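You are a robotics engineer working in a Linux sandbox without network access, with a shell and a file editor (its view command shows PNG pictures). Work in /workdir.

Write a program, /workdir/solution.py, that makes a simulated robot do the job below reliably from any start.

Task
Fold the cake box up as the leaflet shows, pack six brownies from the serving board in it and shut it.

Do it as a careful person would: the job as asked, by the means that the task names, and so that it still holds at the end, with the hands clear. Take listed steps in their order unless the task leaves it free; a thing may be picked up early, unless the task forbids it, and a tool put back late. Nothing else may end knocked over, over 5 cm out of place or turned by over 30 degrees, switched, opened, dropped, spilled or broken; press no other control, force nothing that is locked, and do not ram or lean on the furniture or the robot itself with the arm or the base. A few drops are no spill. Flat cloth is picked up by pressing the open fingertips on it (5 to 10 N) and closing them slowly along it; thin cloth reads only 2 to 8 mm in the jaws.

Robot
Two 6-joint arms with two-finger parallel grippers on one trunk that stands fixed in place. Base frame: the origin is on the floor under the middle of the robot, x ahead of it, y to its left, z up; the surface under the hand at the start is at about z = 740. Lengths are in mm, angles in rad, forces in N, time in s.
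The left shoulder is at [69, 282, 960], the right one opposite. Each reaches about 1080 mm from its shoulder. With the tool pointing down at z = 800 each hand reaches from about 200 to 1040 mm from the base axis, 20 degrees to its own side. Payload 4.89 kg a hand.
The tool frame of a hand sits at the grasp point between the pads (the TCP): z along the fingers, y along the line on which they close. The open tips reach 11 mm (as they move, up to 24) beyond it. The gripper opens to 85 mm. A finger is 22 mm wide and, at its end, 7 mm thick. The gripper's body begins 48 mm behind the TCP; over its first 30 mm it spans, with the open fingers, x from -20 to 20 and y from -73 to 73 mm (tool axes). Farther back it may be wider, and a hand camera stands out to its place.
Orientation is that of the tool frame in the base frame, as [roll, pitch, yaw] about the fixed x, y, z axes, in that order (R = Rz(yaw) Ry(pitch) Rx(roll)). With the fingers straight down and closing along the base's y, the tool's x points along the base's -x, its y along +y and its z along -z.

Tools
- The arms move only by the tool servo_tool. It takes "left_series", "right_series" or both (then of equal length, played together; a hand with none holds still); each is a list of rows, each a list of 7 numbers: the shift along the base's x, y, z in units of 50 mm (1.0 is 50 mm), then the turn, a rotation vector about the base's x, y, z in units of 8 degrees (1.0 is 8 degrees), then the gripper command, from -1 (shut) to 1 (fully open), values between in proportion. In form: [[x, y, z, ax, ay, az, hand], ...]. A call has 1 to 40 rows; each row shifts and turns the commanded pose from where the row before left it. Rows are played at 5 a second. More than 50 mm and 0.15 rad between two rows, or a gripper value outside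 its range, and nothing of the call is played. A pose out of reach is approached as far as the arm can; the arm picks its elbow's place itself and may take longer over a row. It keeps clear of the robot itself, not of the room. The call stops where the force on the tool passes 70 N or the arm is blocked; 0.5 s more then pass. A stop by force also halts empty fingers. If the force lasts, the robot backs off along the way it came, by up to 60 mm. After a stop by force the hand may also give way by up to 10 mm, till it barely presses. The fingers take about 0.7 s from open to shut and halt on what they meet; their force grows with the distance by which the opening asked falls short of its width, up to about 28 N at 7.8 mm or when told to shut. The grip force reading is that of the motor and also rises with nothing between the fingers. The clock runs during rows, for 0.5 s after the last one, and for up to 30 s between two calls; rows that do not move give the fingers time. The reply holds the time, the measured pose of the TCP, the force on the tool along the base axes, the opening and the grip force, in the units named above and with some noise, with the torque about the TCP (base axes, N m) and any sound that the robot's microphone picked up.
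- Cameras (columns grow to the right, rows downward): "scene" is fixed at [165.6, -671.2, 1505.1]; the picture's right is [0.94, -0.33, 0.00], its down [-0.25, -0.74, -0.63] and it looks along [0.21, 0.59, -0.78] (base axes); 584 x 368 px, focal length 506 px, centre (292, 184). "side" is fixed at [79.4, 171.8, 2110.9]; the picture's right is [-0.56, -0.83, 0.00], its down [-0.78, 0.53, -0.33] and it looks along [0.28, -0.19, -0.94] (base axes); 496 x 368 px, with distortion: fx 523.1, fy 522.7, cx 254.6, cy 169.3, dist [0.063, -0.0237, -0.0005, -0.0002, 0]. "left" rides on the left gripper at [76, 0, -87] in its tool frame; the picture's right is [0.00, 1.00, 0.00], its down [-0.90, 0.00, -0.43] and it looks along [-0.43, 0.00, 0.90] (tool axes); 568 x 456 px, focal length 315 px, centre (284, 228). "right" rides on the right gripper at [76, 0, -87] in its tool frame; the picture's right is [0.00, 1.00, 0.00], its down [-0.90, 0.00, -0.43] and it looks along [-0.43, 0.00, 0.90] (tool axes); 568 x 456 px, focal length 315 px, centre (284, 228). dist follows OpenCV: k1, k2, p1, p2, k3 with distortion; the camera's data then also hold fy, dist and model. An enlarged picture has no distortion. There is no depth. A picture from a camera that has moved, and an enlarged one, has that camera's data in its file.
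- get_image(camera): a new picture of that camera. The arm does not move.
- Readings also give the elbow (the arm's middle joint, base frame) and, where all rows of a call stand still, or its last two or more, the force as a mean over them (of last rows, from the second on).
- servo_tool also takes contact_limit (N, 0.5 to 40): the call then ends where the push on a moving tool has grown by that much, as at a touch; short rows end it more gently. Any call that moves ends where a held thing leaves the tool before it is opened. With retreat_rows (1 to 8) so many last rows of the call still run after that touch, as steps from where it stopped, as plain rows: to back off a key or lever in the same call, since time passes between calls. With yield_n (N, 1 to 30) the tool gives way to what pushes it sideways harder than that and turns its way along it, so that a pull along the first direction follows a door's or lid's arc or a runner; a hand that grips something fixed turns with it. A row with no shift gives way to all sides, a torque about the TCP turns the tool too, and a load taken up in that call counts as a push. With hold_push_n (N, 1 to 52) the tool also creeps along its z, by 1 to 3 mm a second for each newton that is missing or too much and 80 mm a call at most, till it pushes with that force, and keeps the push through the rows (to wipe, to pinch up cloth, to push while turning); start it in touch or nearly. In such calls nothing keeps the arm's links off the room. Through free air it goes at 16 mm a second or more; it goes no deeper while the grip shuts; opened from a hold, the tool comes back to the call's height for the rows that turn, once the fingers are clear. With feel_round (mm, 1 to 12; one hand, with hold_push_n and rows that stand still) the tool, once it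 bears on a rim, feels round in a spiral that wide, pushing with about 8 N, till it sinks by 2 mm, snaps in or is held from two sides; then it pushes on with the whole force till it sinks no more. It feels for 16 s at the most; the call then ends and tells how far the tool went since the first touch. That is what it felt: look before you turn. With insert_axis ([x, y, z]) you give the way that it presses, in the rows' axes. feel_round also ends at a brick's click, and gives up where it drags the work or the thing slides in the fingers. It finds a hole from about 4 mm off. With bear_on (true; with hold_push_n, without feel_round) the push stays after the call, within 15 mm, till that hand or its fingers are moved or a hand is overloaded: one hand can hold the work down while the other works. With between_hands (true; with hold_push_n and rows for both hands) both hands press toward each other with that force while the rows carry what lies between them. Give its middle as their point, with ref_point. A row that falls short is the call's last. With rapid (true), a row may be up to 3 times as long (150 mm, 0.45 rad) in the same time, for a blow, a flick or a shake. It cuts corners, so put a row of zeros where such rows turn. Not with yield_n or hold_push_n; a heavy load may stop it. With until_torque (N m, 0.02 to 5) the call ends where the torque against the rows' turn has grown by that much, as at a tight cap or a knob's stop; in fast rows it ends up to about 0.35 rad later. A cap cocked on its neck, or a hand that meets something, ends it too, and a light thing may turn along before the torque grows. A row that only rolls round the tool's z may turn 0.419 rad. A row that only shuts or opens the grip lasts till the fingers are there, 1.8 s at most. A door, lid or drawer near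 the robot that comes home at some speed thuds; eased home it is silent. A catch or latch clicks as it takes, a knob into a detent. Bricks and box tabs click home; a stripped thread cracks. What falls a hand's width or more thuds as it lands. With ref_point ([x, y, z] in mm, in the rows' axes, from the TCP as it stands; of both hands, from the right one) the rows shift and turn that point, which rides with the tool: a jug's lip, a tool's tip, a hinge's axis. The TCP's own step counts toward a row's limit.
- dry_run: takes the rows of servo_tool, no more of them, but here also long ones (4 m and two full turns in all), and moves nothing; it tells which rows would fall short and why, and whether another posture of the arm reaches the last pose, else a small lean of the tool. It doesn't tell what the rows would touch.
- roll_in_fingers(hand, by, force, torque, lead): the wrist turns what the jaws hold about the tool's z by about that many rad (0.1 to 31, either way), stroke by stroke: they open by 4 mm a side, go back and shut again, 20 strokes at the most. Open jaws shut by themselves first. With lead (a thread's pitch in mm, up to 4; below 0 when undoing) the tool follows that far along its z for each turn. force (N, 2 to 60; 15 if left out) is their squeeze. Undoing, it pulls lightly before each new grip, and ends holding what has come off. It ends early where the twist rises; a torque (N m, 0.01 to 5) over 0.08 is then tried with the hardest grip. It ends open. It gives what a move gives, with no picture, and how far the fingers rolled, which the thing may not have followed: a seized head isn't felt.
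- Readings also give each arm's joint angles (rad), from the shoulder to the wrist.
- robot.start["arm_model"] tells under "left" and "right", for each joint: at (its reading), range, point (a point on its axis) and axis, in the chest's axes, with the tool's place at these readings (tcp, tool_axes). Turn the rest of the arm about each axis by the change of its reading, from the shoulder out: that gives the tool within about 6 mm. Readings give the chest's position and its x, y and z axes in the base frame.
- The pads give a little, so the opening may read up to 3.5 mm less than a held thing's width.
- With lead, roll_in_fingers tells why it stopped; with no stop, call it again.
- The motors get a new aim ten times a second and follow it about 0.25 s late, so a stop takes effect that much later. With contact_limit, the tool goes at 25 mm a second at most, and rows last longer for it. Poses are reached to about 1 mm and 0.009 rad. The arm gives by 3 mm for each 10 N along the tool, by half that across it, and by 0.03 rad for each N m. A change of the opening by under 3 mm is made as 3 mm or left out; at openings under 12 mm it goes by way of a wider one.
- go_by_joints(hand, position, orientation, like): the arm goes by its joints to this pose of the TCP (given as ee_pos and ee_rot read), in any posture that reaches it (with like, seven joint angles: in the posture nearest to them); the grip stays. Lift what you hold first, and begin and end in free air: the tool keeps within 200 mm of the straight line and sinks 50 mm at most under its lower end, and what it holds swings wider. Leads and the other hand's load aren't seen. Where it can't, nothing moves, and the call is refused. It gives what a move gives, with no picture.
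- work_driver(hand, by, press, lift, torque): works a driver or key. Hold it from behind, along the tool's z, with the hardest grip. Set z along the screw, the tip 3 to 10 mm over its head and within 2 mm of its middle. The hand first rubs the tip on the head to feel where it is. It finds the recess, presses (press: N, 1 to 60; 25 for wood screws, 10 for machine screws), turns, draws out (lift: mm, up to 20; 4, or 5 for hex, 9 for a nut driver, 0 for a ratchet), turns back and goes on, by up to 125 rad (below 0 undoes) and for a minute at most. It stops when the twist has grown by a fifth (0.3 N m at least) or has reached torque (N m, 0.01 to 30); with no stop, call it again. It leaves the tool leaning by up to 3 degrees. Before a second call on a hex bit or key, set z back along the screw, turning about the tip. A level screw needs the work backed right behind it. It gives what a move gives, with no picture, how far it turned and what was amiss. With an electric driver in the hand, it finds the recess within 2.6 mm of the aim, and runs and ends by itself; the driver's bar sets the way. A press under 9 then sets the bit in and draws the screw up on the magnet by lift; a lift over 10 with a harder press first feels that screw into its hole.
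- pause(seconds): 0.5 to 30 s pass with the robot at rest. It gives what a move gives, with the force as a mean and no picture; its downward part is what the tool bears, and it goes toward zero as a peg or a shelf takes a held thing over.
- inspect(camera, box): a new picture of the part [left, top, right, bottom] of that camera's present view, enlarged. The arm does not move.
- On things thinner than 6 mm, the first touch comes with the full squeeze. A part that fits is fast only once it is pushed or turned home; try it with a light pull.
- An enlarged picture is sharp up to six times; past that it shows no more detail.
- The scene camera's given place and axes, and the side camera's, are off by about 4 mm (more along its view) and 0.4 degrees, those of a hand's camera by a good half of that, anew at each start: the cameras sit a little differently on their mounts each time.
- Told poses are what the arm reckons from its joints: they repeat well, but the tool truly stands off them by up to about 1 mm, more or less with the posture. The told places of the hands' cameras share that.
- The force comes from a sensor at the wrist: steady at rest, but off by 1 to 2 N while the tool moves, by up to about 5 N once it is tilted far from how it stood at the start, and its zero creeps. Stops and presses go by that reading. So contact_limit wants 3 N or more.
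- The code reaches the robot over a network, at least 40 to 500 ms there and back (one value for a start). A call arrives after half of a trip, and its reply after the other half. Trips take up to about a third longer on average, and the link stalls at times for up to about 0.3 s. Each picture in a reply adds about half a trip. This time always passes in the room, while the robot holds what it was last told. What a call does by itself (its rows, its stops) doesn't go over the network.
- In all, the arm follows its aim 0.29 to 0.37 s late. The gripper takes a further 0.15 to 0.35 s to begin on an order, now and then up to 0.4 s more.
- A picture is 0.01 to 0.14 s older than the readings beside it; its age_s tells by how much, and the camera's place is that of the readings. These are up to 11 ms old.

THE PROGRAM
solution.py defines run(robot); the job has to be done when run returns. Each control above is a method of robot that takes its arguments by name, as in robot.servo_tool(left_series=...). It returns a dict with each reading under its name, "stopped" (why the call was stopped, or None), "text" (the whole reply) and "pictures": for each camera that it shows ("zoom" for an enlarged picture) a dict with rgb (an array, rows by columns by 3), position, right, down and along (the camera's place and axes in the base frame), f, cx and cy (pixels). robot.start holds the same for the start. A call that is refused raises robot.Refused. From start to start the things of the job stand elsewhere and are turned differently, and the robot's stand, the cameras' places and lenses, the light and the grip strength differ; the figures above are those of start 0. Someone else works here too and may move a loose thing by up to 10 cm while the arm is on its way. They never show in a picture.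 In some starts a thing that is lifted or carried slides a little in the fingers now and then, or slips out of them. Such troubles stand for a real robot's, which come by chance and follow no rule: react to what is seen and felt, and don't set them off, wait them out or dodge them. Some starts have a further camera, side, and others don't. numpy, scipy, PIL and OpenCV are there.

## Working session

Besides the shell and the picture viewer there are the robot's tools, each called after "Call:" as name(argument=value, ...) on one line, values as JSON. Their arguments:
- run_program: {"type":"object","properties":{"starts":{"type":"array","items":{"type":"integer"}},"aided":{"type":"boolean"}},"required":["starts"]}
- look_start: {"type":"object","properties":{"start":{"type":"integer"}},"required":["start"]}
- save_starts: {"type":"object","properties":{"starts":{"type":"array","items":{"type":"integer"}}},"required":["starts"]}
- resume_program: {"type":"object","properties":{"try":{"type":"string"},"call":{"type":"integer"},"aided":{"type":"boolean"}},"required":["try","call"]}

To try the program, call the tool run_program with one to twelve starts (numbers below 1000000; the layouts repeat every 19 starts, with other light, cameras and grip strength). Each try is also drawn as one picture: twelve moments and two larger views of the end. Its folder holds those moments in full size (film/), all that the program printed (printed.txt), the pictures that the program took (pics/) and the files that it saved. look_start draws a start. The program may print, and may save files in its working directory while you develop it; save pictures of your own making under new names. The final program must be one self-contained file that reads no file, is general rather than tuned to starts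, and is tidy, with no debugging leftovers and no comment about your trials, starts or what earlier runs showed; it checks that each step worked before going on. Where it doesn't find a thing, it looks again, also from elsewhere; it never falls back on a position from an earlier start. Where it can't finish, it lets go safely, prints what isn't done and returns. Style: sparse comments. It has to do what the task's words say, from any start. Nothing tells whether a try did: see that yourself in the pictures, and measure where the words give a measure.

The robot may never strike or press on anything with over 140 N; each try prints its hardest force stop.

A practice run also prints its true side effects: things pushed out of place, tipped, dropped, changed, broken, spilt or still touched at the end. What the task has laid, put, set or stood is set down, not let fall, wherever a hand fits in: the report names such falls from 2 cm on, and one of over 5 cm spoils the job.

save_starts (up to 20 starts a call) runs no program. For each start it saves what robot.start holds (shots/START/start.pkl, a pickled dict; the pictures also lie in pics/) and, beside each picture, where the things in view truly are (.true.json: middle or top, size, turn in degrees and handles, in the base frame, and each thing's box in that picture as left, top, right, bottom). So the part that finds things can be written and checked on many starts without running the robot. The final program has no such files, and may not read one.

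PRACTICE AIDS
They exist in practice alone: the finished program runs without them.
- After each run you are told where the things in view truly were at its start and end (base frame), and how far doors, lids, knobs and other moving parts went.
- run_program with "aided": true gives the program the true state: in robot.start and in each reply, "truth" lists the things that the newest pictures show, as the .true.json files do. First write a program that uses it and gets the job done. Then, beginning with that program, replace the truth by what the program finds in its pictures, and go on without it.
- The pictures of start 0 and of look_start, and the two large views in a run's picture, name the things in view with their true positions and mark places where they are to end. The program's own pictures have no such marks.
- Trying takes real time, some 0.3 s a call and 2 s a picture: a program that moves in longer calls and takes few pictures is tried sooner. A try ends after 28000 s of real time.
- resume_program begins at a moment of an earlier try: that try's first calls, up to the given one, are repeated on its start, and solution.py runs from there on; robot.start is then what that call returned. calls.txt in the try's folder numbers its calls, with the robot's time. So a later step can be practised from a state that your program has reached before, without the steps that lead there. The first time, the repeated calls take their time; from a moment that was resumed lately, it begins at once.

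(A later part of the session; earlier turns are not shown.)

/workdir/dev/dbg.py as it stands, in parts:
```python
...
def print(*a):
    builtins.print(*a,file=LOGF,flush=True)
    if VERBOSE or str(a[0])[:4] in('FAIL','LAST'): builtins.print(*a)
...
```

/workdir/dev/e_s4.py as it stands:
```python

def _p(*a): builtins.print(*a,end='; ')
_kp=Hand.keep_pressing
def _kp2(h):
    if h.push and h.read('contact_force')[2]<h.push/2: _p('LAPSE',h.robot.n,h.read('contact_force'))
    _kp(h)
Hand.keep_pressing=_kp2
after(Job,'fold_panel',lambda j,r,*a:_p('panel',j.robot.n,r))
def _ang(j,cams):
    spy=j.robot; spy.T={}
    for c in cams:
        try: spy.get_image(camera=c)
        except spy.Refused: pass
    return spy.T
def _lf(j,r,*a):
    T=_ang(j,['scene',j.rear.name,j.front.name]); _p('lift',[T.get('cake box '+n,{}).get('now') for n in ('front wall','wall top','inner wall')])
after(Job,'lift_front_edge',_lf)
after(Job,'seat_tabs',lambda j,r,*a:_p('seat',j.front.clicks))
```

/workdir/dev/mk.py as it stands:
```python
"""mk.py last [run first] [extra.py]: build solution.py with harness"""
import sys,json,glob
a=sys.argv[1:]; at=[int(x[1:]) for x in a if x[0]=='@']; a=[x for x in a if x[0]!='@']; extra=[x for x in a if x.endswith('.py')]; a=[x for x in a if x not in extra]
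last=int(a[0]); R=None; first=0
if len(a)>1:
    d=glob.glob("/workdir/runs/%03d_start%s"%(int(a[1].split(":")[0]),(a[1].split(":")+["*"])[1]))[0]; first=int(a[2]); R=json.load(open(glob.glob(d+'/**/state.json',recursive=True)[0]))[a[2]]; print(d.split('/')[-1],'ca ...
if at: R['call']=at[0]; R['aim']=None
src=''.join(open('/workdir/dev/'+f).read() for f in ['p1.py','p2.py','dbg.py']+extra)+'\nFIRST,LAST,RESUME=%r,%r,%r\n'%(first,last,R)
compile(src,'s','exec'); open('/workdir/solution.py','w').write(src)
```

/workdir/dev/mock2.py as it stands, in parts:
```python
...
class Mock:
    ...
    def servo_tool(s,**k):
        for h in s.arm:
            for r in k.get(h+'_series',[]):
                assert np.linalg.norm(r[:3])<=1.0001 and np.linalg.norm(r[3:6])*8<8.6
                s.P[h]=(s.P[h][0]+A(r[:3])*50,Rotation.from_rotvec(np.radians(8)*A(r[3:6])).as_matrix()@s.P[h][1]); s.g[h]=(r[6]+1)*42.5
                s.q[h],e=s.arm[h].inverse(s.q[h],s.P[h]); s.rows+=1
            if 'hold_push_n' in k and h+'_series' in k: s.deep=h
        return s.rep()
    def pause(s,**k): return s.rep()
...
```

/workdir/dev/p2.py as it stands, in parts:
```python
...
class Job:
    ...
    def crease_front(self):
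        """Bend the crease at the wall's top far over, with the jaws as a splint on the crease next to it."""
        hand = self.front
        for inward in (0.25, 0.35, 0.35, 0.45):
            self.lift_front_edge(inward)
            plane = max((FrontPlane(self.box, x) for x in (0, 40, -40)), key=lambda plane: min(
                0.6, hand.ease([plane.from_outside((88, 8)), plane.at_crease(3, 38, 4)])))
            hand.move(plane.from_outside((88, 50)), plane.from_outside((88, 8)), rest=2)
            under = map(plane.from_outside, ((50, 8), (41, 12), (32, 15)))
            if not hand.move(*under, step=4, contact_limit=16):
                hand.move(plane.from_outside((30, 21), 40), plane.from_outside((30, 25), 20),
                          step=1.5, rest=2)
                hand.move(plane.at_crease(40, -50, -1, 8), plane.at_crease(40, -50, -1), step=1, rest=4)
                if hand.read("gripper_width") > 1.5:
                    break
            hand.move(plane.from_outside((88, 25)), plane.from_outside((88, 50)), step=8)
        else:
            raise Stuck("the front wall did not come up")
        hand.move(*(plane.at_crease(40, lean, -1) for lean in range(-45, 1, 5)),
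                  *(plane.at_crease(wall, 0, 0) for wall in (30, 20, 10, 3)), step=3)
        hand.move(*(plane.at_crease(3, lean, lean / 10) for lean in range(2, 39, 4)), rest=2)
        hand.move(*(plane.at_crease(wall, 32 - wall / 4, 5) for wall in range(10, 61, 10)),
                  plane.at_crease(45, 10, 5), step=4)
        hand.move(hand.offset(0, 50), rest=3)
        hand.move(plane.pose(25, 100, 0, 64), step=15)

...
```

Call:
run_program(starts=[342,345,304,323,310,334,335], aided=true)

```text
start 342: the program ran to its end; ended at 440 s after 169 calls; force stops 0; side effects: none; picture: runs/209_start342/film.png
truly, at the start (base frame, mm): cake box middle [374.0, -56.0, 742.0], turned 175.0 degrees; brownie middle [551.0, 113.0, 759.0], turned -96.0 degrees; cake box inside top [373.0, -57.0, 743.0], turned 175.0 degrees; brownie middle [552.0, 40.0, 759.0], turned -91.0 degrees; brownie middle [551.0, 185.0, 759.0], turned -89.0 degrees; brownie middle [545.0, -175.0, 759.0], turned -90.0 degrees; brownie middle [544.0, -31.0, 759.0], turned -87.0 degrees; brownie middle [544.0, -103.0, 759.0], turned -94.0 degrees; leaflet middle [737.0, -6.0, 873.0], turned -89.0 degrees; serving board middle [550.0, 5.0, 744.0], turned -92.0 degrees; snowman head middle [553.0, 413.0, 767.0], turned -90.0 degrees; fir tree middle [649.0, 438.0, 790.0], turned -90.0 degrees; cake box left front ear middle [484.0, 42.0, 742.0], turned to -0.0 degrees (shut 90.0, open 0.0); fence panel middle [605.0, 438.0, 766.0], turned -90.0 degrees; cake box left lid wing middle [446.0, -273.0, 741.0], turned to 0.0 degrees (shut 90.0, open 0.0); cake box inner wall middle [387.0, 95.0, 742.0], turned to 0.0 degrees (shut 90.0, open 0.0)
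truly, at the end (base frame, mm): cake box middle [354.0, 58.0, 741.0], turned -180.0 degrees; brownie middle [551.0, 113.0, 759.0], turned -96.0 degrees; cake box inside top [354.0, 57.0, 743.0], turned -180.0 degrees; brownie middle [552.0, 40.0, 759.0], turned -91.0 degrees; brownie middle [551.0, 185.0, 759.0], turned -89.0 degrees; brownie middle [545.0, -175.0, 759.0], turned -90.0 degrees; brownie middle [544.0, -31.0, 759.0], turned -87.0 degrees; brownie middle [544.0, -103.0, 759.0], turned -94.0 degrees; cake box back wall middle [354.0, -48.0, 742.0], turned to 0.2 degrees (shut 90.0, open 0.0); cake box right back ear middle [294.0, -29.0, 761.0], turned to 79.9 degrees (shut 90.0, open 0.0); cake box left back ear middle [414.0, -28.0, 761.0], turned to 81.0 degrees (shut 90.0, open 0.0); cake box wall top middle [354.0, 142.0, 781.0], turned to 84.7 degrees (shut 90.0, open 0.0); cake box inner wall middle [354.0, 138.0, 762.0], turned to 94.3 degrees (shut 90.0, open 0.0); cake box front wall middle [354.0, 145.0, 761.0], turned to 89.2 degrees (shut 90.0, open 0.0); cake box right side middle [273.0, 58.0, 761.0], turned to 88.6 degrees (shut 90.0, open 0.0); cake box left side middle [436.0, 58.0, 761.0], turned to 88.6 degrees (shut 90.0, open 0.0)
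truly, parts that move: cake box left front ear turns from 90 (shut) to 0 (open) degrees: -0 at the start, -40.7 to 153.4 on the way, 89.5 at the end; cake box left lid wing turns from 90 (shut) to 0 (open) degrees: 0 at the start, 0 to 0 on the way, 0 at the end; cake box inner wall turns from 90 (shut) to 0 (open) degrees: 0 at the start, 0 to 108.6 on the way, 94.3 at the end; cake box left back ear turns from 90 (shut) to 0 (open) degrees: 0 at the start, -40.6 to 156.6 on the way, 81 at the end; cake box lid flap turns from 90 (shut) to 0 (open) degrees: -0 at the start, -0 to -0 on the way, -0 at the end; cake box lid turns from 90 (shut) to 0 (open) degrees: 0.1 at the start, -0.4 to 0.1 on the way, -0.4 at the end; cake box wall top turns from 90 (shut) to 0 (open) degrees: 0 at the start, -0.4 to 97.6 on the way, 84.7 at the end; cake box front wall turns from 90 (shut) to 0 (open) degrees: -0 at the start, -0.1 to 90.9 on the way, 89.2 at the end
panel 46 True; panel 85 True; lift [0.1, 2.7, 17.9]; seat 2; LAST 3 rolling the front wall call 169 t440 fw=89 inw=94 Lbe=81 Ls=89 Rbe=80 Rs=89 wtop=85

start 345: the program ran to its end; ended at 477 s after 185 calls; force stops 0; side effects: none; picture: runs/209_start345/film.png
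truly, at the start (base frame, mm): cake box middle [659.0, 134.0, 741.0], turned 113.0 degrees; brownie middle [728.0, -92.0, 759.0], turned -136.0 degrees; cake box inside top [658.0, 133.0, 743.0], turned 113.0 degrees; brownie middle [671.0, -136.0, 759.0], turned -132.0 degrees; brownie middle [779.0, -40.0, 759.0], turned -141.0 degrees; brownie middle [569.0, -238.0, 759.0], turned -135.0 degrees; brownie middle [620.0, -187.0, 759.0], turned -139.0 degrees; brownie middle [830.0, 11.0, 759.0], turned -134.0 degrees; cake box right side middle [620.0, 227.0, 741.0], turned to 0.0 degrees (shut 90.0, open 0.0); leaflet middle [879.0, -260.0, 873.0], turned -141.0 degrees; cake box right back ear middle [523.0, 186.0, 741.0], turned to 0.0 degrees (shut 90.0, open 0.0); cake box right front ear middle [719.0, 269.0, 741.0], turned to 0.0 degrees (shut 90.0, open 0.0); serving board middle [701.0, -115.0, 744.0], turned -137.0 degrees; cake box back wall middle [562.0, 93.0, 741.0], turned to -0.0 degrees (shut 90.0, open 0.0); cake box front wall middle [757.0, 175.0, 741.0], turned to -0.0 degrees (shut 90.0, open 0.0); cake box wall top middle [778.0, 184.0, 741.0], turned to 0.0 degrees (shut 90.0, open 0.0)
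truly, at the end (base frame, mm): cake box middle [646.0, 105.0, 741.0], turned 134.0 degrees; brownie middle [728.0, -92.0, 759.0], turned -136.0 degrees; cake box inside top [645.0, 103.0, 743.0], turned 134.0 degrees; brownie middle [671.0, -136.0, 759.0], turned -132.0 degrees; brownie middle [779.0, -40.0, 759.0], turned -141.0 degrees; brownie middle [569.0, -238.0, 759.0], turned -135.0 degrees; brownie middle [620.0, -187.0, 759.0], turned -139.0 degrees; brownie middle [830.0, 11.0, 759.0], turned -134.0 degrees; cake box back wall middle [570.0, 30.0, 742.0], turned to 0.1 degrees (shut 90.0, open 0.0); cake box right back ear middle [542.0, 87.0, 761.0], turned to 81.1 degrees (shut 90.0, open 0.0); cake box left back ear middle [626.0, 1.0, 761.0], turned to 79.2 degrees (shut 90.0, open 0.0); cake box wall top middle [706.0, 163.0, 781.0], turned to 82.8 degrees (shut 90.0, open 0.0); cake box inner wall middle [704.0, 160.0, 762.0], turned to 96.1 degrees (shut 90.0, open 0.0); cake box front wall middle [709.0, 165.0, 761.0], turned to 89.3 degrees (shut 90.0, open 0.0); cake box right side middle [589.0, 163.0, 761.0], turned to 88.4 degrees (shut 90.0, open 0.0); cake box left side middle [704.0, 46.0, 761.0], turned to 88.4 degrees (shut 90.0, open 0.0)
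truly, parts that move: cake box right side turns from 90 (shut) to 0 (open) degrees: 0 at the start, 0 to 150.4 on the way, 88.4 at the end; cake box right back ear turns from 90 (shut) to 0 (open) degrees: 0 at the start, -42.9 to 157.5 on the way, 81.1 at the end; cake box right front ear turns from 90 (shut) to 0 (open) degrees: 0 at the start, -42.9 to 156.6 on the way, 89.5 at the end; cake box back wall turns from 90 (shut) to 0 (open) degrees: -0 at the start, -0 to 0.6 on the way, 0.1 at the end; cake box front wall turns from 90 (shut) to 0 (open) degrees: -0 at the start, -0.1 to 91.3 on the way, 89.3 at the end; cake box wall top turns from 90 (shut) to 0 (open) degrees: 0 at the start, -0.8 to 100.4 on the way, 82.8 at the end; cake box right lid wing turns from 90 (shut) to 0 (open) degrees: 0 at the start, 0 to 0 on the way, 0 at the end; cake box left lid wing turns from 90 (shut) to 0 (open) degrees: 0 at the start, 0 to 0.1 on the way, 0.1 at the end
panel 46 True; panel 85 True; lift [1.0, -0.4, -0.4]; lift [0.6, 3.1, 23.7]; seat 2; LAST 3 rolling the front wall call 185 t477 fw=89 inw=96 Lbe=79 Ls=88 Rbe=81 Rs=88 wtop=83

start 304: the program ran to its end; ended at 474 s after 180 calls; force stops 0; side effects: none; picture: runs/209_start304/film.png
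truly, at the start (base frame, mm): cake box middle [374.0, -56.0, 742.0], turned 175.0 degrees; brownie middle [551.0, 113.0, 759.0], turned -96.0 degrees; cake box inside top [373.0, -57.0, 743.0], turned 175.0 degrees; brownie middle [552.0, 41.0, 759.0], turned -91.0 degrees; brownie middle [551.0, 185.0, 759.0], turned -89.0 degrees; brownie middle [545.0, -175.0, 759.0], turned -90.0 degrees; brownie middle [544.0, -31.0, 759.0], turned -87.0 degrees; brownie middle [544.0, -103.0, 759.0], turned -94.0 degrees; fir tree middle [649.0, 438.0, 790.0], turned -90.0 degrees; snowman head middle [553.0, 413.0, 767.0], turned -90.0 degrees; fence panel middle [605.0, 438.0, 766.0], turned -90.0 degrees; snowman body middle [553.0, 463.0, 766.0], turned -90.0 degrees; candy stick middle [553.0, 511.0, 776.0], turned -90.0 degrees; slotted rack middle [565.0, 485.0, 750.0], turned -90.0 degrees; fir tree middle [649.0, 532.0, 790.0], turned -90.0 degrees; wafer roll middle [494.0, 485.0, 762.0], turned 0.0 degrees
truly, at the end (base frame, mm): cake box middle [352.0, 60.0, 741.0], turned 179.0 degrees; brownie middle [551.0, 113.0, 759.0], turned -96.0 degrees; cake box inside top [352.0, 58.0, 743.0], turned 179.0 degrees; brownie middle [552.0, 41.0, 759.0], turned -91.0 degrees; brownie middle [551.0, 185.0, 759.0], turned -89.0 degrees; brownie middle [545.0, -175.0, 759.0], turned -90.0 degrees; brownie middle [544.0, -31.0, 759.0], turned -87.0 degrees; brownie middle [544.0, -103.0, 759.0], turned -94.0 degrees; cake box back wall middle [350.0, -46.0, 742.0], turned to 0.1 degrees (shut 90.0, open 0.0); cake box right back ear middle [291.0, -26.0, 761.0], turned to 81.4 degrees (shut 90.0, open 0.0); cake box left back ear middle [411.0, -28.0, 761.0], turned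 to 78.8 degrees (shut 90.0, open 0.0); cake box wall top middle [353.0, 143.0, 781.0], turned to 86.9 degrees (shut 90.0, open 0.0); cake box inner wall middle [353.0, 140.0, 762.0], turned to 92.1 degrees (shut 90.0, open 0.0); cake box front wall middle [353.0, 147.0, 761.0], turned to 89.2 degrees (shut 90.0, open 0.0); cake box right side middle [270.0, 61.0, 761.0], turned to 88.7 degrees (shut 90.0, open 0.0); cake box right front ear middle [295.0, 144.0, 761.0], turned to 89.5 degrees (shut 90.0, open 0.0)
truly, parts that move: cake box left lid wing turns from 90 (shut) to 0 (open) degrees: 0 at the start, 0 to 0 on the way, 0 at the end; cake box left back ear turns from 90 (shut) to 0 (open) degrees: 0 at the start, -38.2 to 152 on the way, 78.8 at the end; cake box inner wall turns from 90 (shut) to 0 (open) degrees: 0 at the start, 0 to 109.4 on the way, 92.1 at the end; cake box wall top turns from 90 (shut) to 0 (open) degrees: 0 at the start, -0.5 to 98 on the way, 86.9 at the end; cake box front wall turns from 90 (shut) to 0 (open) degrees: -0 at the start, -0 to 90.8 on the way, 89.2 at the end; cake box left front ear turns from 90 (shut) to 0 (open) degrees: -0 at the start, -38.2 to 153.1 on the way, 89.5 at the end; cake box right front ear turns from 90 (shut) to 0 (open) degrees: -0 at the start, -47.7 to 156.2 on the way, 89.5 at the end; cake box back wall turns from 90 (shut) to 0 (open) degrees: -0.1 at the start, -0.2 to 1.1 on the way, 0.1 at the end
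panel 38 False; panel 57 True; panel 96 True; lift [0.1, 1.7, 18.0]; seat 2; LAST 3 rolling the front wall call 180 t474 fw=89 inw=92 Lbe=79 Rbe=81 Rfe=90 Rs=89 wtop=87

start 323: the program ran to its end; ended at 463 s after 169 calls; force stops 0; side effects: none; picture: runs/209_start323/film.png
truly, at the start (base frame, mm): cake box middle [374.0, -56.0, 742.0], turned 175.0 degrees; brownie middle [551.0, 113.0, 759.0], turned -96.0 degrees; cake box inside top [373.0, -57.0, 743.0], turned 175.0 degrees; brownie middle [552.0, 40.0, 759.0], turned -91.0 degrees; brownie middle [551.0, 185.0, 759.0], turned -89.0 degrees; brownie middle [545.0, -175.0, 759.0], turned -90.0 degrees; brownie middle [544.0, -31.0, 759.0], turned -87.0 degrees; brownie middle [544.0, -103.0, 759.0], turned -94.0 degrees; cake box left lid wing middle [446.0, -273.0, 741.0], turned to 0.0 degrees (shut 90.0, open 0.0); cake box left back ear middle [465.0, -170.0, 742.0], turned to 0.0 degrees (shut 90.0, open 0.0); cake box lid middle [355.0, -262.0, 741.0], turned to 0.1 degrees (shut 90.0, open 0.0); cake box lid flap middle [347.0, -358.0, 741.0], turned to -0.0 degrees (shut 90.0, open 0.0); cake box back wall middle [364.0, -162.0, 742.0], turned to -0.1 degrees (shut 90.0, open 0.0); leaflet middle [737.0, -6.0, 873.0], turned -89.0 degrees; fir tree middle [649.0, 438.0, 790.0], turned -90.0 degrees; snowman head middle [553.0, 413.0, 767.0], turned -90.0 degrees
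truly, at the end (base frame, mm): cake box middle [352.0, 60.0, 741.0], turned 180.0 degrees; brownie middle [551.0, 113.0, 759.0], turned -96.0 degrees; cake box inside top [352.0, 58.0, 743.0], turned 180.0 degrees; brownie middle [552.0, 40.0, 759.0], turned -91.0 degrees; brownie middle [551.0, 185.0, 759.0], turned -89.0 degrees; brownie middle [545.0, -175.0, 759.0], turned -90.0 degrees; brownie middle [544.0, -31.0, 759.0], turned -87.0 degrees; brownie middle [544.0, -103.0, 759.0], turned -94.0 degrees; cake box back wall middle [351.0, -46.0, 742.0], turned to 0.2 degrees (shut 90.0, open 0.0); cake box right back ear middle [291.0, -26.0, 761.0], turned to 80.7 degrees (shut 90.0, open 0.0); cake box left back ear middle [411.0, -27.0, 761.0], turned to 80.3 degrees (shut 90.0, open 0.0); cake box wall top middle [352.0, 144.0, 781.0], turned to 88.6 degrees (shut 90.0, open 0.0); cake box inner wall middle [352.0, 140.0, 761.0], turned to 90.4 degrees (shut 90.0, open 0.0); cake box front wall middle [352.0, 147.0, 761.0], turned to 89.2 degrees (shut 90.0, open 0.0); cake box right side middle [270.0, 60.0, 761.0], turned to 88.9 degrees (shut 90.0, open 0.0); cake box left front ear middle [410.0, 143.0, 761.0], turned to 89.5 degrees (shut 90.0, open 0.0)
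truly, parts that move: cake box left lid wing turns from 90 (shut) to 0 (open) degrees: 0 at the start, 0 to 0 on the way, 0 at the end; cake box left back ear turns from 90 (shut) to 0 (open) degrees: 0 at the start, -34.2 to 154.7 on the way, 80.3 at the end; cake box lid turns from 90 (shut) to 0 (open) degrees: 0.1 at the start, -0.4 to 0.1 on the way, -0.4 at the end; cake box lid flap turns from 90 (shut) to 0 (open) degrees: -0 at the start, -0 to -0 on the way, -0 at the end; cake box back wall turns from 90 (shut) to 0 (open) degrees: -0.1 at the start, -0.3 to 0.6 on the way, 0.2 at the end; cake box left side turns from 90 (shut) to 0 (open) degrees: -0 at the start, -0 to 148.2 on the way, 88.9 at the end; cake box right lid wing turns from 90 (shut) to 0 (open) degrees: 0 at the start, 0 to 0 on the way, 0 at the end; cake box inner wall turns from 90 (shut) to 0 (open) degrees: 0 at the start, 0 to 106.2 on the way, 90.4 at the end
panel 46 True; panel 85 True; lift [0.2, 1.7, 18.5]; seat 2; LAST 3 rolling the front wall call 169 t463 fw=89 inw=90 Lbe=80 Lfe=90 Rbe=81 Rs=89 wtop=89

start 310: the program ran to its end; ended at 454 s after 169 calls; force stops 0; side effects: none; picture: runs/209_start310/film.png
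truly, at the start (base frame, mm): cake box middle [414.0, 48.0, 741.0], turned 153.0 degrees; brownie middle [651.0, 30.0, 759.0], turned -86.0 degrees; cake box inside top [413.0, 46.0, 743.0], turned 153.0 degrees; brownie middle [644.0, 102.0, 759.0], turned -91.0 degrees; brownie middle [649.0, -42.0, 759.0], turned -82.0 degrees; brownie middle [636.0, 173.0, 759.0], turned -84.0 degrees; brownie middle [656.0, -114.0, 759.0], turned -89.0 degrees; brownie middle [664.0, -186.0, 759.0], turned -85.0 degrees; cake box inner wall middle [482.0, 183.0, 741.0], turned to 0.0 degrees (shut 90.0, open 0.0); cake box wall top middle [472.0, 163.0, 741.0], turned to 0.0 degrees (shut 90.0, open 0.0); cake box front wall middle [462.0, 143.0, 741.0], turned to -0.0 degrees (shut 90.0, open 0.0); snowman head middle [653.0, 413.0, 767.0], turned -90.0 degrees; cake box left front ear middle [552.0, 99.0, 741.0], turned to -0.0 degrees (shut 90.0, open 0.0); cake box right front ear middle [372.0, 189.0, 741.0], turned to 0.0 degrees (shut 90.0, open 0.0); snowman body middle [653.0, 463.0, 766.0], turned -90.0 degrees; wafer roll middle [595.0, 485.0, 762.0], turned 0.0 degrees
truly, at the end (base frame, mm): cake box middle [456.0, -11.0, 741.0], turned -175.0 degrees; brownie middle [651.0, 30.0, 759.0], turned -86.0 degrees; cake box inside top [456.0, -13.0, 743.0], turned -175.0 degrees; brownie middle [644.0, 102.0, 759.0], turned -91.0 degrees; brownie middle [649.0, -42.0, 759.0], turned -82.0 degrees; brownie middle [636.0, 173.0, 759.0], turned -84.0 degrees; brownie middle [656.0, -114.0, 759.0], turned -89.0 degrees; brownie middle [664.0, -186.0, 759.0], turned -85.0 degrees; cake box back wall middle [466.0, -117.0, 742.0], turned to 0.2 degrees (shut 90.0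, open 0.0); cake box left back ear middle [523.0, -92.0, 761.0], turned to 81.8 degrees (shut 90.0, open 0.0); cake box right back ear middle [404.0, -103.0, 761.0], turned to 78.8 degrees (shut 90.0, open 0.0); cake box wall top middle [449.0, 72.0, 781.0], turned to 88.3 degrees (shut 90.0, open 0.0); cake box inner wall middle [449.0, 68.0, 762.0], turned to 90.7 degrees (shut 90.0, open 0.0); cake box front wall middle [449.0, 76.0, 761.0], turned to 89.2 degrees (shut 90.0, open 0.0); cake box left side middle [537.0, -4.0, 761.0], turned to 89.8 degrees (shut 90.0, open 0.0); cake box right side middle [375.0, -18.0, 761.0], turned to 88.9 degrees (shut 90.0, open 0.0)
truly, parts that move: cake box inner wall turns from 90 (shut) to 0 (open) degrees: 0 at the start, 0 to 109.2 on the way, 90.7 at the end; cake box wall top turns from 90 (shut) to 0 (open) degrees: 0 at the start, 0 to 97.7 on the way, 88.3 at the end; cake box front wall turns from 90 (shut) to 0 (open) degrees: -0 at the start, -0.1 to 90.1 on the way, 89.2 at the end; cake box left front ear turns from 90 (shut) to 0 (open) degrees: -0 at the start, -52.2 to 153.9 on the way, 89.5 at the end; cake box right front ear turns from 90 (shut) to 0 (open) degrees: 0 at the start, -29.2 to 156.5 on the way, 89.5 at the end; cake box left lid wing turns from 90 (shut) to 0 (open) degrees: 0 at the start, 0 to 0 on the way, 0 at the end; cake box left back ear turns from 90 (shut) to 0 (open) degrees: 0 at the start, -52.1 to 157.6 on the way, 81.8 at the end; cake box lid turns from 90 (shut) to 0 (open) degrees: 0 at the start, -0.4 to 0 on the way, -0.4 at the end
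panel 46 True; panel 85 True; lift [0.1, 3.4, 15.7]; seat 2; LAST 3 rolling the front wall call 169 t454 fw=89 inw=91 Lbe=82 Ls=90 Rbe=79 Rs=89 wtop=88

start 334: the program ran to its end; ended at 436 s after 174 calls; force stops 0; side effects: none; picture: runs/209_start334/film.png
truly, at the start (base frame, mm): cake box middle [423.0, -108.0, 741.0], turned -147.0 degrees; brownie middle [634.0, 181.0, 759.0], turned -83.0 degrees; cake box inside top [424.0, -109.0, 743.0], turned -147.0 degrees; brownie middle [664.0, -178.0, 759.0], turned -84.0 degrees; brownie middle [648.0, -35.0, 759.0], turned -81.0 degrees; brownie middle [649.0, 37.0, 759.0], turned -85.0 degrees; brownie middle [656.0, -107.0, 759.0], turned -88.0 degrees; brownie middle [642.0, 109.0, 759.0], turned -90.0 degrees; snowman head middle [653.0, 413.0, 767.0], turned -90.0 degrees; fir tree middle [749.0, 438.0, 790.0], turned -90.0 degrees; cake box lid flap middle [590.0, -361.0, 741.0], turned to 0.0 degrees (shut 90.0, open 0.0); fence panel middle [705.0, 438.0, 766.0], turned -90.0 degrees; cake box lid middle [537.0, -281.0, 741.0], turned to 0.0 degrees (shut 90.0, open 0.0); snowman body middle [653.0, 463.0, 766.0], turned -90.0 degrees; cake box right lid wing middle [462.0, -333.0, 741.0], turned to 0.0 degrees (shut 90.0, open 0.0); cake box left lid wing middle [615.0, -232.0, 741.0], turned to 0.0 degrees (shut 90.0, open 0.0)
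truly, at the end (base frame, mm): cake box middle [456.0, -2.0, 741.0], turned -176.0 degrees; brownie middle [634.0, 181.0, 759.0], turned -83.0 degrees; cake box inside top [456.0, -4.0, 743.0], turned -176.0 degrees; brownie middle [664.0, -178.0, 759.0], turned -84.0 degrees; brownie middle [648.0, -35.0, 759.0], turned -81.0 degrees; brownie middle [649.0, 37.0, 759.0], turned -85.0 degrees; brownie middle [656.0, -107.0, 759.0], turned -88.0 degrees; brownie middle [642.0, 109.0, 759.0], turned -90.0 degrees; cake box back wall middle [464.0, -108.0, 742.0], turned to 0.1 degrees (shut 90.0, open 0.0); cake box right back ear middle [402.0, -94.0, 761.0], turned to 80.4 degrees (shut 90.0, open 0.0); cake box left back ear middle [522.0, -85.0, 761.0], turned to 80.3 degrees (shut 90.0, open 0.0); cake box wall top middle [449.0, 81.0, 781.0], turned to 83.6 degrees (shut 90.0, open 0.0); cake box inner wall middle [450.0, 77.0, 762.0], turned to 95.3 degrees (shut 90.0, open 0.0); cake box front wall middle [449.0, 84.0, 761.0], turned to 89.3 degrees (shut 90.0, open 0.0); cake box right side middle [374.0, -9.0, 761.0], turned to 88.6 degrees (shut 90.0, open 0.0); cake box left front ear middle [507.0, 85.0, 762.0], turned to 89.5 degrees (shut 90.0, open 0.0)
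truly, parts that move: cake box lid flap turns from 90 (shut) to 0 (open) degrees: 0 at the start, 0 to 0 on the way, 0 at the end; cake box lid turns from 90 (shut) to 0 (open) degrees: 0 at the start, -0.4 to 0 on the way, -0.4 at the end; cake box right lid wing turns from 90 (shut) to 0 (open) degrees: 0 at the start, 0 to 0 on the way, 0 at the end; cake box left lid wing turns from 90 (shut) to 0 (open) degrees: 0 at the start, 0 to 0 on the way, 0 at the end; cake box back wall turns from 90 (shut) to 0 (open) degrees: -0 at the start, -0 to 0.6 on the way, 0.1 at the end; cake box right back ear turns from 90 (shut) to 0 (open) degrees: 0 at the start, -31.6 to 155.2 on the way, 80.4 at the end; cake box left back ear turns from 90 (shut) to 0 (open) degrees: 0 at the start, -36.4 to 155.9 on the way, 80.3 at the end; cake box left front ear turns from 90 (shut) to 0 (open) degrees: 0 at the start, -36.5 to 156.7 on the way, 89.5 at the end
panel 50 True; panel 89 True; lift [0.3, 1.8, 20.7]; seat 2; LAST 3 rolling the front wall call 174 t436 fw=89 inw=95 Lbe=80 Lfe=90 Rbe=80 Rs=89 wtop=84

start 335: the program ran to its end; ended at 461 s after 172 calls; force stops 0; side effects: none; picture: runs/209_start335/film.png
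truly, at the start (base frame, mm): cake box middle [529.0, -12.0, 741.0], turned 113.0 degrees; brownie middle [822.0, 1.0, 759.0], turned -129.0 degrees; cake box inside top [528.0, -12.0, 743.0], turned 113.0 degrees; brownie middle [677.0, -159.0, 759.0], turned -127.0 degrees; brownie middle [776.0, -54.0, 759.0], turned -136.0 degrees; brownie middle [730.0, -110.0, 759.0], turned -131.0 degrees; brownie middle [585.0, -270.0, 759.0], turned -130.0 degrees; brownie middle [631.0, -215.0, 759.0], turned -134.0 degrees; cake box right front ear middle [589.0, 123.0, 741.0], turned to 0.0 degrees (shut 90.0, open 0.0); cake box inner wall middle [669.0, 47.0, 741.0], turned to 0.0 degrees (shut 90.0, open 0.0); cake box wall top middle [648.0, 38.0, 741.0], turned to 0.0 degrees (shut 90.0, open 0.0); leaflet middle [798.0, -289.0, 873.0], turned -138.0 degrees; cake box front wall middle [627.0, 29.0, 741.0], turned to -0.0 degrees (shut 90.0, open 0.0); cake box right side middle [490.0, 82.0, 741.0], turned to 0.0 degrees (shut 90.0, open 0.0); cake box left front ear middle [667.0, -63.0, 741.0], turned to 0.0 degrees (shut 90.0, open 0.0); cake box left side middle [568.0, -105.0, 741.0], turned to 0.0 degrees (shut 90.0, open 0.0)
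truly, at the end (base frame, mm): cake box middle [658.0, 109.0, 741.0], turned 139.0 degrees; brownie middle [822.0, 1.0, 759.0], turned -129.0 degrees; cake box inside top [657.0, 108.0, 743.0], turned 139.0 degrees; brownie middle [677.0, -159.0, 759.0], turned -127.0 degrees; brownie middle [776.0, -54.0, 759.0], turned -136.0 degrees; brownie middle [730.0, -110.0, 759.0], turned -131.0 degrees; brownie middle [585.0, -270.0, 759.0], turned -130.0 degrees; brownie middle [631.0, -215.0, 759.0], turned -134.0 degrees; cake box back wall middle [589.0, 29.0, 742.0], turned to 0.1 degrees (shut 90.0, open 0.0); cake box right back ear middle [557.0, 82.0, 761.0], turned to 80.8 degrees (shut 90.0, open 0.0); cake box left back ear middle [647.0, 4.0, 761.0], turned to 80.0 degrees (shut 90.0, open 0.0); cake box wall top middle [713.0, 173.0, 781.0], turned to 86.0 degrees (shut 90.0, open 0.0); cake box inner wall middle [710.0, 170.0, 762.0], turned to 92.9 degrees (shut 90.0, open 0.0); cake box front wall middle [715.0, 175.0, 761.0], turned to 89.2 degrees (shut 90.0, open 0.0); cake box right side middle [597.0, 162.0, 761.0], turned to 90.1 degrees (shut 90.0, open 0.0); cake box left side middle [720.0, 56.0, 761.0], turned to 88.6 degrees (shut 90.0, open 0.0)
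truly, parts that move: cake box right front ear turns from 90 (shut) to 0 (open) degrees: 0 at the start, -58.5 to 156.3 on the way, 89.5 at the end; cake box inner wall turns from 90 (shut) to 0 (open) degrees: 0 at the start, 0 to 110.2 on the way, 92.9 at the end; cake box wall top turns from 90 (shut) to 0 (open) degrees: 0 at the start, 0 to 100.4 on the way, 86 at the end; cake box front wall turns from 90 (shut) to 0 (open) degrees: -0 at the start, -0.1 to 91 on the way, 89.2 at the end; cake box right side turns from 90 (shut) to 0 (open) degrees: 0 at the start, 0 to 154.6 on the way, 90.1 at the end; cake box left front ear turns from 90 (shut) to 0 (open) degrees: 0 at the start, -33.6 to 158.2 on the way, 89.5 at the end; cake box left side turns from 90 (shut) to 0 (open) degrees: 0 at the start, 0 to 148.1 on the way, 88.6 at the end; cake box left back ear turns from 90 (shut) to 0 (open) degrees: 0 at the start, -33.6 to 154.9 on the way, 80 at the end
panel 48 True; panel 87 True; lift [0.2, 5.0, 15.7]; seat 2; LAST 3 rolling the front wall call 172 t461 fw=89 inw=93 Lbe=80 Ls=89 Rbe=81 Rs=90 wtop=86
```

```bash
cd /workdir && sed -i 's/for inward in (0.25, 0.35, 0.35, 0.45):/for inward in (0.15, 0.3, 0.35, 0.4):/' dev/p2.py && python dev/mk.py 8 e_s4.py && sed -n 440,500p dev/p2.py
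```

```text
        def place(angle, gap=-4):
            y, z = (BACK_HINGE, 1.5) + polar(174.6 + gap, 180 - angle) + polar(24, 90 - angle)
            return [0, y - FINGER, z]

        camera = self.camera_side(hand, *map(place, (0, 45, 90)))

        def at(*where):
            return self.box.pose(place(*where), camera=camera)

        hand.travel(at(0, 12))
        idle = hand.force()
        hand.move(*map(at, range(0, 91, 5)), step=8)
        bent = np.linalg.norm(hand.force() - idle) > 2
        hand.move(*map(at, range(80, 39, -10)), at(40, 25), step=8)
        hand.move(self.box.pose([0, -60, 220], camera=camera))
        self.rear.let_go(step=2)
        self.rear.move(self.rear.offset(UP * 10), step=2)
        self.rear.move(self.rear.offset(self.box.axes @ [0, 60, 120]), step=15)
        self.headroom = 170
        if not bent:
            raise Stuck("the back wall was not folded")

    def fold_lid(self):
        """Press the lid back on the table, which tips the tray up, and fold its wings and flap."""
        front, rear = self.front, self.rear

        def on_lid(angle):
            return self.box.pose([0, *(BACK_HINGE, 7) + polar(78, angle)], 0, 33, -BACK)

        self.step_aside(rear)
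        front.move(self.box.pose([0, 100, 160], 0, 33, -BACK), on_lid(50))
        front.move(*map(on_lid, (35, 25, 15, 5)), step=5)
        if not front.touch(front.offset(UP * -17)):
            raise Stuck("the lid could not be held down")
        front.press(50)
        wing = [(-8, 21), (-17, 20), (-23, 15), (-26, 9), (-28, -1)]
        panels = [(wing_outline(s), NEAR * WING_HINGE * s + BACK * 220, NEAR * s, WING_WIDTH, wing)
                  for s in (-1, 1)]
        panels.append((FLAP, BACK * FLAP_HINGE, BACK, FLAP_WIDTH, [(-4, 20)]))
        self.locate(rear, LID, 290)
        for done, (edges, hinge, out, width, tail) in enumerate(panels):
            camera = self.camera_side(rear, hinge + out * 50, hinge) if edges is FLAP else NEAR
            for _ in range(4):
                if self.fold_panel(rear, hinge, out, width, tail, 1, camera):
                    break
                self.locate(rear, np.vstack([panel[0] for panel in panels[done:]]), 290)
            else:
                raise Stuck("a wing or the flap did not come up")
        self.step_aside(rear)
        front.let_go(step=4)
        front.move(*map(on_lid, (25, 35, 45)), self.box.pose([0, 90, 130], 0, 33, -BACK), step=6)
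        # The lid may outweigh the tray and leave it tipped up.
        front.move(self.box.pose([0, 40, 130]))
        front.move(self.box.pose([0, 40, CARD + 3]), step=5, contact_limit=4)
        front.move(self.box.pose([0, 40, 130]), step=20)

    def press_tabs_home(self):
        """Tipping the tray may have drawn the tabs up a little in their slots."""
        hand, top = self.front, [0, FRONT_HINGE + 12, WALL + CARD]
        for _ in range(3):
```

Call:
run_program(starts=[342,345], aided=true)

```text
start 342: the program ran to its end; ended at 1002 s after 457 calls; force stops 1, the hardest at 70 N; side effects: none; picture: runs/210_start342/film.png
truly, at the start (base frame, mm): cake box middle [374.0, -56.0, 742.0], turned 175.0 degrees; brownie middle [551.0, 113.0, 759.0], turned -96.0 degrees; cake box inside top [373.0, -57.0, 743.0], turned 175.0 degrees; brownie middle [552.0, 40.0, 759.0], turned -91.0 degrees; brownie middle [551.0, 185.0, 759.0], turned -89.0 degrees; brownie middle [545.0, -175.0, 759.0], turned -90.0 degrees; brownie middle [544.0, -31.0, 759.0], turned -87.0 degrees; brownie middle [544.0, -103.0, 759.0], turned -94.0 degrees; leaflet middle [737.0, -6.0, 873.0], turned -89.0 degrees; serving board middle [550.0, 5.0, 744.0], turned -92.0 degrees; snowman head middle [553.0, 413.0, 767.0], turned -90.0 degrees; fir tree middle [649.0, 438.0, 790.0], turned -90.0 degrees; cake box left front ear middle [484.0, 42.0, 742.0], turned to -0.0 degrees (shut 90.0, open 0.0); fence panel middle [605.0, 438.0, 766.0], turned -90.0 degrees; cake box left lid wing middle [446.0, -273.0, 741.0], turned to 0.0 degrees (shut 90.0, open 0.0); cake box inner wall middle [387.0, 95.0, 742.0], turned to 0.0 degrees (shut 90.0,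 open 0.0)
truly, at the end (base frame, mm): cake box middle [355.0, 60.0, 741.0], turned 180.0 degrees; brownie middle [309.0, 91.0, 754.0], turned -90.0 degrees; cake box inside top [355.0, 58.0, 743.0], turned 180.0 degrees; brownie middle [354.0, 91.0, 754.0], turned -90.0 degrees; brownie middle [400.0, 91.0, 754.0], turned -90.0 degrees; brownie middle [307.0, 29.0, 754.0], turned -90.0 degrees; brownie middle [355.0, 30.0, 754.0], turned -90.0 degrees; brownie middle [401.0, 29.0, 754.0], turned -90.0 degrees; snowman head middle [553.0, 413.0, 767.0], turned -90.0 degrees; cake box wall top middle [355.0, 144.0, 780.0], turned to 93.9 degrees (shut 90.0, open 0.0); cake box left front ear middle [412.0, 144.0, 761.0], turned to 89.5 degrees (shut 90.0, open 0.0); cake box front wall middle [355.0, 147.0, 761.0], turned to 89.2 degrees (shut 90.0, open 0.0); cake box inner wall middle [355.0, 140.0, 761.0], turned to 85.1 degrees (shut 90.0, open 0.0); fence panel middle [605.0, 438.0, 766.0], turned -90.0 degrees; cake box lid flap middle [355.0, 135.0, 763.0], turned to 85.3 degrees (shut 90.0, open 0.0); fir tree middle [649.0, 438.0, 790.0], turned -90.0 degrees
truly, parts that move: cake box left front ear turns from 90 (shut) to 0 (open) degrees: -0 at the start, -39.7 to 152.8 on the way, 89.5 at the end; cake box left lid wing turns from 90 (shut) to 0 (open) degrees: 0 at the start, 0 to 172 on the way, 92.6 at the end; cake box inner wall turns from 90 (shut) to 0 (open) degrees: 0 at the start, -0.9 to 105.8 on the way, 85.1 at the end; cake box left back ear turns from 90 (shut) to 0 (open) degrees: 0 at the start, -39.6 to 153.6 on the way, 89.2 at the end; cake box lid flap turns from 90 (shut) to 0 (open) degrees: -0 at the start, -0 to 100.8 on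 the way, 85.3 at the end; cake box lid turns from 90 (shut) to 0 (open) degrees: 0.1 at the start, -0.6 to 94 on the way, 94 at the end; cake box wall top turns from 90 (shut) to 0 (open) degrees: 0 at the start, 0 to 98.4 on the way, 93.9 at the end; cake box front wall turns from 90 (shut) to 0 (open) degrees: -0 at the start, -0.1 to 91.4 on the way, 89.2 at the end
panel 38 False; panel 57 True; panel 96 True; lift [0.2, 13.5, 4.6]; seat 2; panel 217 True; LAPSE 220 [ 0.5 -0.6  4. ]; panel 229 True; panel 240 True; LAST 8 shutting the box call 457 t1002 fw=89 inw=85 Lfe=90 wtop=94

start 345: the program ran to its end; ended at 932 s after 432 calls; force stops 0; side effects: none; picture: runs/210_start345/film.png
truly, at the start (base frame, mm): cake box middle [659.0, 134.0, 741.0], turned 113.0 degrees; brownie middle [728.0, -92.0, 759.0], turned -136.0 degrees; cake box inside top [658.0, 133.0, 743.0], turned 113.0 degrees; brownie middle [671.0, -136.0, 759.0], turned -132.0 degrees; brownie middle [779.0, -40.0, 759.0], turned -141.0 degrees; brownie middle [569.0, -238.0, 759.0], turned -135.0 degrees; brownie middle [620.0, -187.0, 759.0], turned -139.0 degrees; brownie middle [830.0, 11.0, 759.0], turned -134.0 degrees; cake box right side middle [620.0, 227.0, 741.0], turned to 0.0 degrees (shut 90.0, open 0.0); leaflet middle [879.0, -260.0, 873.0], turned -141.0 degrees; cake box right back ear middle [523.0, 186.0, 741.0], turned to 0.0 degrees (shut 90.0, open 0.0); cake box right front ear middle [719.0, 269.0, 741.0], turned to 0.0 degrees (shut 90.0, open 0.0); serving board middle [701.0, -115.0, 744.0], turned -137.0 degrees; cake box back wall middle [562.0, 93.0, 741.0], turned to -0.0 degrees (shut 90.0, open 0.0); cake box front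 wall middle [757.0, 175.0, 741.0], turned to -0.0 degrees (shut 90.0, open 0.0); cake box wall top middle [778.0, 184.0, 741.0], turned to 0.0 degrees (shut 90.0, open 0.0)
truly, at the end (base frame, mm): cake box middle [649.0, 107.0, 741.0], turned 135.0 degrees; brownie middle [638.0, 161.0, 754.0], turned -135.0 degrees; cake box inside top [648.0, 106.0, 743.0], turned 135.0 degrees; brownie middle [671.0, 128.0, 754.0], turned -135.0 degrees; brownie middle [702.0, 96.0, 754.0], turned -135.0 degrees; brownie middle [594.0, 117.0, 754.0], turned -135.0 degrees; brownie middle [626.0, 86.0, 754.0], turned -135.0 degrees; brownie middle [659.0, 53.0, 754.0], turned -135.0 degrees; cake box right side middle [592.0, 165.0, 761.0], turned to 89.2 degrees (shut 90.0, open 0.0)
truly, parts that move: cake box right side turns from 90 (shut) to 0 (open) degrees: 0 at the start, 0 to 151.5 on the way, 89.2 at the end; cake box right back ear turns from 90 (shut) to 0 (open) degrees: 0 at the start, -47.6 to 160.1 on the way, 89.2 at the end; cake box right front ear turns from 90 (shut) to 0 (open) degrees: 0 at the start, -47.7 to 154.9 on the way, 89.5 at the end; cake box back wall turns from 90 (shut) to 0 (open) degrees: -0 at the start, -0.1 to 90.6 on the way, 86.8 at the end; cake box front wall turns from 90 (shut) to 0 (open) degrees: -0 at the start, -0.1 to 91 on the way, 89.2 at the end; cake box wall top turns from 90 (shut) to 0 (open) degrees: 0 at the start, 0 to 103.4 on the way, 92 at the end; cake box right lid wing turns from 90 (shut) to 0 (open) degrees: 0 at the start, 0 to 172 on the way, 92.1 at the end; cake box left lid wing turns from 90 (shut) to 0 (open) degrees: 0 at the start, 0 to 172 on the way, 92.4 at the end
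panel 46 True; panel 85 True; lift [-0.1, 12.7, 0.7]; seat 2; panel 205 True; panel 216 True; panel 227 True; LAST 8 shutting the box call 432 t932 Rs=89
```

```bash
cd /workdir && ls runs/210_start342; cat $(find runs/210_start342 -name log.txt) | cut -c1-200 | head -70; grep -n -i "stop" runs/210_start342/calls.txt | head
```

```text
calls.txt
film
film.png
log.txt
pics
printed.txt
solution.py
state.json
  loc 10 r [ 1.9 -3.4] -0.0 f35 
  cal r [ 1.9 -1.6  1.7] [ 1.1 -2.  -1.2] [-0.1 -2. ] -0.1
  loc 17 l [-1.8  1.8] 0.1 f77 
  cal l [-0.9 -1.1 -0.6] [-1.8 -1.4 -0.4] [-1.8 -0.1] 0.1
DONE 0 finding the things call 21 t37 
  loc 29 l [-1.7  0.5] -0.1 f48 Lbe=1
  panel 38 False Lbe=1 Rbe=1 Rs=2
  loc 40 l [-1.5  0.8] -0.4 f49 Lbe=1 Rbe=1 Rs=2
  panel 57 True Lbe=1 Rbe=-22 Rfe=-22 Rs=87
  loc 59 l [-1.  -0.2] -0.6 f54 Lbe=1 Rbe=-22 Rs=87
  loc 63 l [-1.4 -0.2] 0.5 f98 Lbe=1 Rbe=-22 Rfe=-22 Rs=87
  loc 71 l [-1.8  0.5] 0.4 f111 Lbe=1 Rbe=-22 Rfe=-22 Rs=87
  loc 79 l [-1.5  0.8] 0.4 f84 Lbe=1 Rbe=-22 Rfe=-22 Rs=87
  panel 96 True Lbe=-19 Lfe=-19 Ls=87 Rbe=-22 Rfe=-22 Rs=87
  loc 98 l [-1.2  0.7] -0.1 f60 Lbe=-19 Ls=87 Rbe=-22 Rfe=-22 Rs=87
DONE 1 folding the sides call 99 t246 Lbe=-19 Ls=87 Rbe=-22 Rfe=-22 Rs=87
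  loc 107 r [ 0.8 -2.7] -0.3 f42 Lfe=-19 Ls=87 Rfe=-22 Rs=87
  ear 111 Lbe=80 Lfe=-19 Ls=81 Rfe=-22 Rs=87
  ear 115 Lfe=-19 Ls=81 Rbe=81 Rfe=-22 Rs=81
  loc 117 r [ 0.1 -2.7] -0.2 f52 Lbe=80 Lfe=-19 Ls=81 Rfe=-22 Rs=81
  loc 126 l [-1.4  0.6] -0.1 f19 Lbe=80 Ls=81 Rbe=81 Rs=81
  ear 132 Lbe=80 Ls=81 Rbe=81 Rfe=82 Rs=87
  ear 138 Lbe=80 Lfe=79 Ls=87 Rbe=81 Rs=87
  loc 140 l [-0.7  1. ] -0.2 f34 Lbe=80 Lfe=79 Ls=87 Rbe=81 Rfe=82 Rs=87
DONE 2 folding the ears call 140 t351 Lbe=80 Lfe=79 Ls=87 Rbe=81 Rfe=82 Rs=87
  STOP 167 stopped in row 4 (left hand): the held thing left the tool; the commanded pose is now the measured one
  STOP 168 stopped in row 2 (left hand): the held thing left the tool; the commanded pose is now the measured one
   175 heard: click, click
DONE 3 rolling the front wall call 181 t465 fw=89 inw=94 Lbe=80 Rbe=81 Rfe=90 Rs=89 wtop=84
  loc 189 l [-1.5  0.4] -0.3 f28 Lbe=80 Ls=89 lid=1 Rbe=81 Rs=89
DONE 4 folding the back wall call 198 t513 fw=89 inw=96 Lbe=82 Lfe=90 Rbe=82 Rfe=90 wtop=83
  loc 206 r [ 0.1 -2.1] -0.4 f42 bw=34 Lbe=82 Llidwg=1 Ls=88 Rbe=82 Rlidwg=1 Rs=88
  panel 217 True bw=34 Lbe=82 Llidwg=94 Ls=88 Rbe=82 Rlidwg=1 Rs=88
  STOP 220 stopped (right hand): the force on the tool passed its limit at 70 N (the readings are from after the stop); t
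  panel 229 True bw=34 Lbe=82 Llidwg=94 Ls=88 Rbe=82 Rlidwg=93 Rs=88
  panel 240 True bw=34 Lbe=82 Llidwg=94 Ls=88 lidflap=50 Rbe=82 Rlidwg=93
DONE 5 folding the lid's wings and flap call 246 t642 bw=32 inw=96 Lbe=82 Ls=88 lid=-1 Rbe=82 Rs=88 wtop=83
  loc 248 l [-1.   0.4] 0.1 f28 fw=89 inw=96 Lbe=82 Lfe=90 Ls=88 lidflap=50 Rs=88 wtop=83
DONE 6 pressing the tabs home call 254 t658 fw=89 inw=90 Lfe=90 Ls=89 Rbe=82 Rfe=90 Rs=89 wtop=89
  loc 256 l [-1.1  0.6] 0.2 f27 fw=89 inw=90 Lfe=90 Ls=89 lidflap=50 Rfe=90 Rs=89 wtop=89
  loc 283 l [-1.   0.7] 0.2 f29 fw=89 inw=90 Lfe=90 Ls=89 lidflap=50 Rfe=90 Rs=89 wtop=89
  loc 307 l [-1.   0.6] 0.2 f28 fw=89 inw=90 Lfe=90 Ls=89 lidflap=50 Rfe=90 Rs=89 wtop=89
  loc 331 l [-1.1  0.4] 0.1 f28 fw=89 inw=90 Lfe=90 Ls=89 lidflap=50 Rfe=90 Rs=89 wtop=89
  STOP 338 stopped in row 8 (left hand): the held thing left the tool; the commanded pose is now the measured one
  loc 355 l [-1.2  0.7] 0.2 f28 fw=89 inw=90 Lbe=82 Lfe=90 Ls=89 lidflap=50 Rs=89 wtop=89
  loc 364 l [-1.1  0.5] 0.1 f27 fw=89 inw=90 Lfe=90 Ls=89 lidflap=50 Rfe=90 Rs=89 wtop=89
  loc 391 l [-0.8  0.7] 0.1 f31 fw=89 inw=90 Lfe=90 Ls=89 lidflap=50 Rfe=90 Rs=89 wtop=89
  loc 415 l [-1.   0.5] 0.1 f30 fw=89 inw=90 Lfe=90 Ls=89 lidflap=50 Rfe=90 Rs=89 wtop=89
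DONE 7 packing the brownies call 415 t902 fw=89 inw=90 Lfe=90 Ls=89 lidflap=50 Rfe=90 Rs=89 wtop=89
  loc 423 r [ 1.1 -0.7] -0.1 f26 fw=89 inw=87 Lfe=90 Ls=89 Rbe=82 Rfe=90 Rs=89 wtop=92
LAST 8 shutting the box call 457 t1002 fw=89 inw=85 Lfe=90 wtop=94
```

```bash
cd /workdir && sed -n 200,232p runs/210_start342/calls.txt | cut -c1-260; sed -n 338,340p runs/210_start342/calls.txt | cut -c1-200
```

```text
200 520.7 s servo_tool
201 524.3 s servo_tool
202 526.6 s servo_tool
203 527.8 s pause
204 529.8 s servo_tool
205 532.7 s servo_tool
206 532.8 s get_image
207 535.5 s servo_tool
208 537.2 s servo_tool
209 538.4 s pause
210 540.0 s servo_tool
211 541.1 s pause
212 545.9 s servo_tool
213 551.3 s servo_tool
214 552.5 s pause
215 556.3 s servo_tool
216 559.1 s servo_tool
217 561.3 s servo_tool
218 564.1 s servo_tool
219 566.0 s servo_tool
220 566.6 s pause
221 569.1 s servo_tool
222 570.7 s servo_tool
223 571.9 s pause
224 576.7 s servo_tool
225 582.3 s servo_tool
226 583.4 s pause
227 587.2 s servo_tool
228 590.0 s servo_tool
229 592.2 s servo_tool
230 596.4 s servo_tool
231 598.2 s servo_tool
232 599.4 s pause
338 787.4 s servo_tool
339 788.6 s pause
340 789.8 s pause
```

```bash
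cd /workdir && cat > solution.py <<'E'
import numpy as np
np.set_printoptions(precision=2,suppress=True,linewidth=200)
def run(robot):
    def show(tag,r): print(tag,'t%.2f'%r['time'],np.array(r['right_ee_pos']),np.array(r['right_contact_force']),r.get('right_mean force'),'L',np.array(r['left_contact_force']),(r.get('stopped') or '')[:70])
    show('start',robot.start)
    dn=[[0,0,-1.5/50,0,0,0,-1]]*6
    for k in range(4):
        r=robot.servo_tool(right_series=dn+[[0,0,5/50,0,0,0,-1],[0]*6+[-1],[0]*6+[-1]],contact_limit=3,retreat_rows=3); show('retreat',r)
        r=robot.pause(seconds=0.6); show('  pause',r)
    print(r['text'][:100])
    for k in range(3):
        r=robot.servo_tool(right_series=dn,contact_limit=3); show('touch',r)
        if k==0: print(r['text'][:900])
        for _ in range(3):
            r=robot.pause(seconds=0.6); show('  pause',r)
        r=robot.servo_tool(right_series=[[0,0,5/50,0,0,0,-1],[0]*6+[-1],[0]*6+[-1]]); show('up',r)
E
```

```text
(no output)
```

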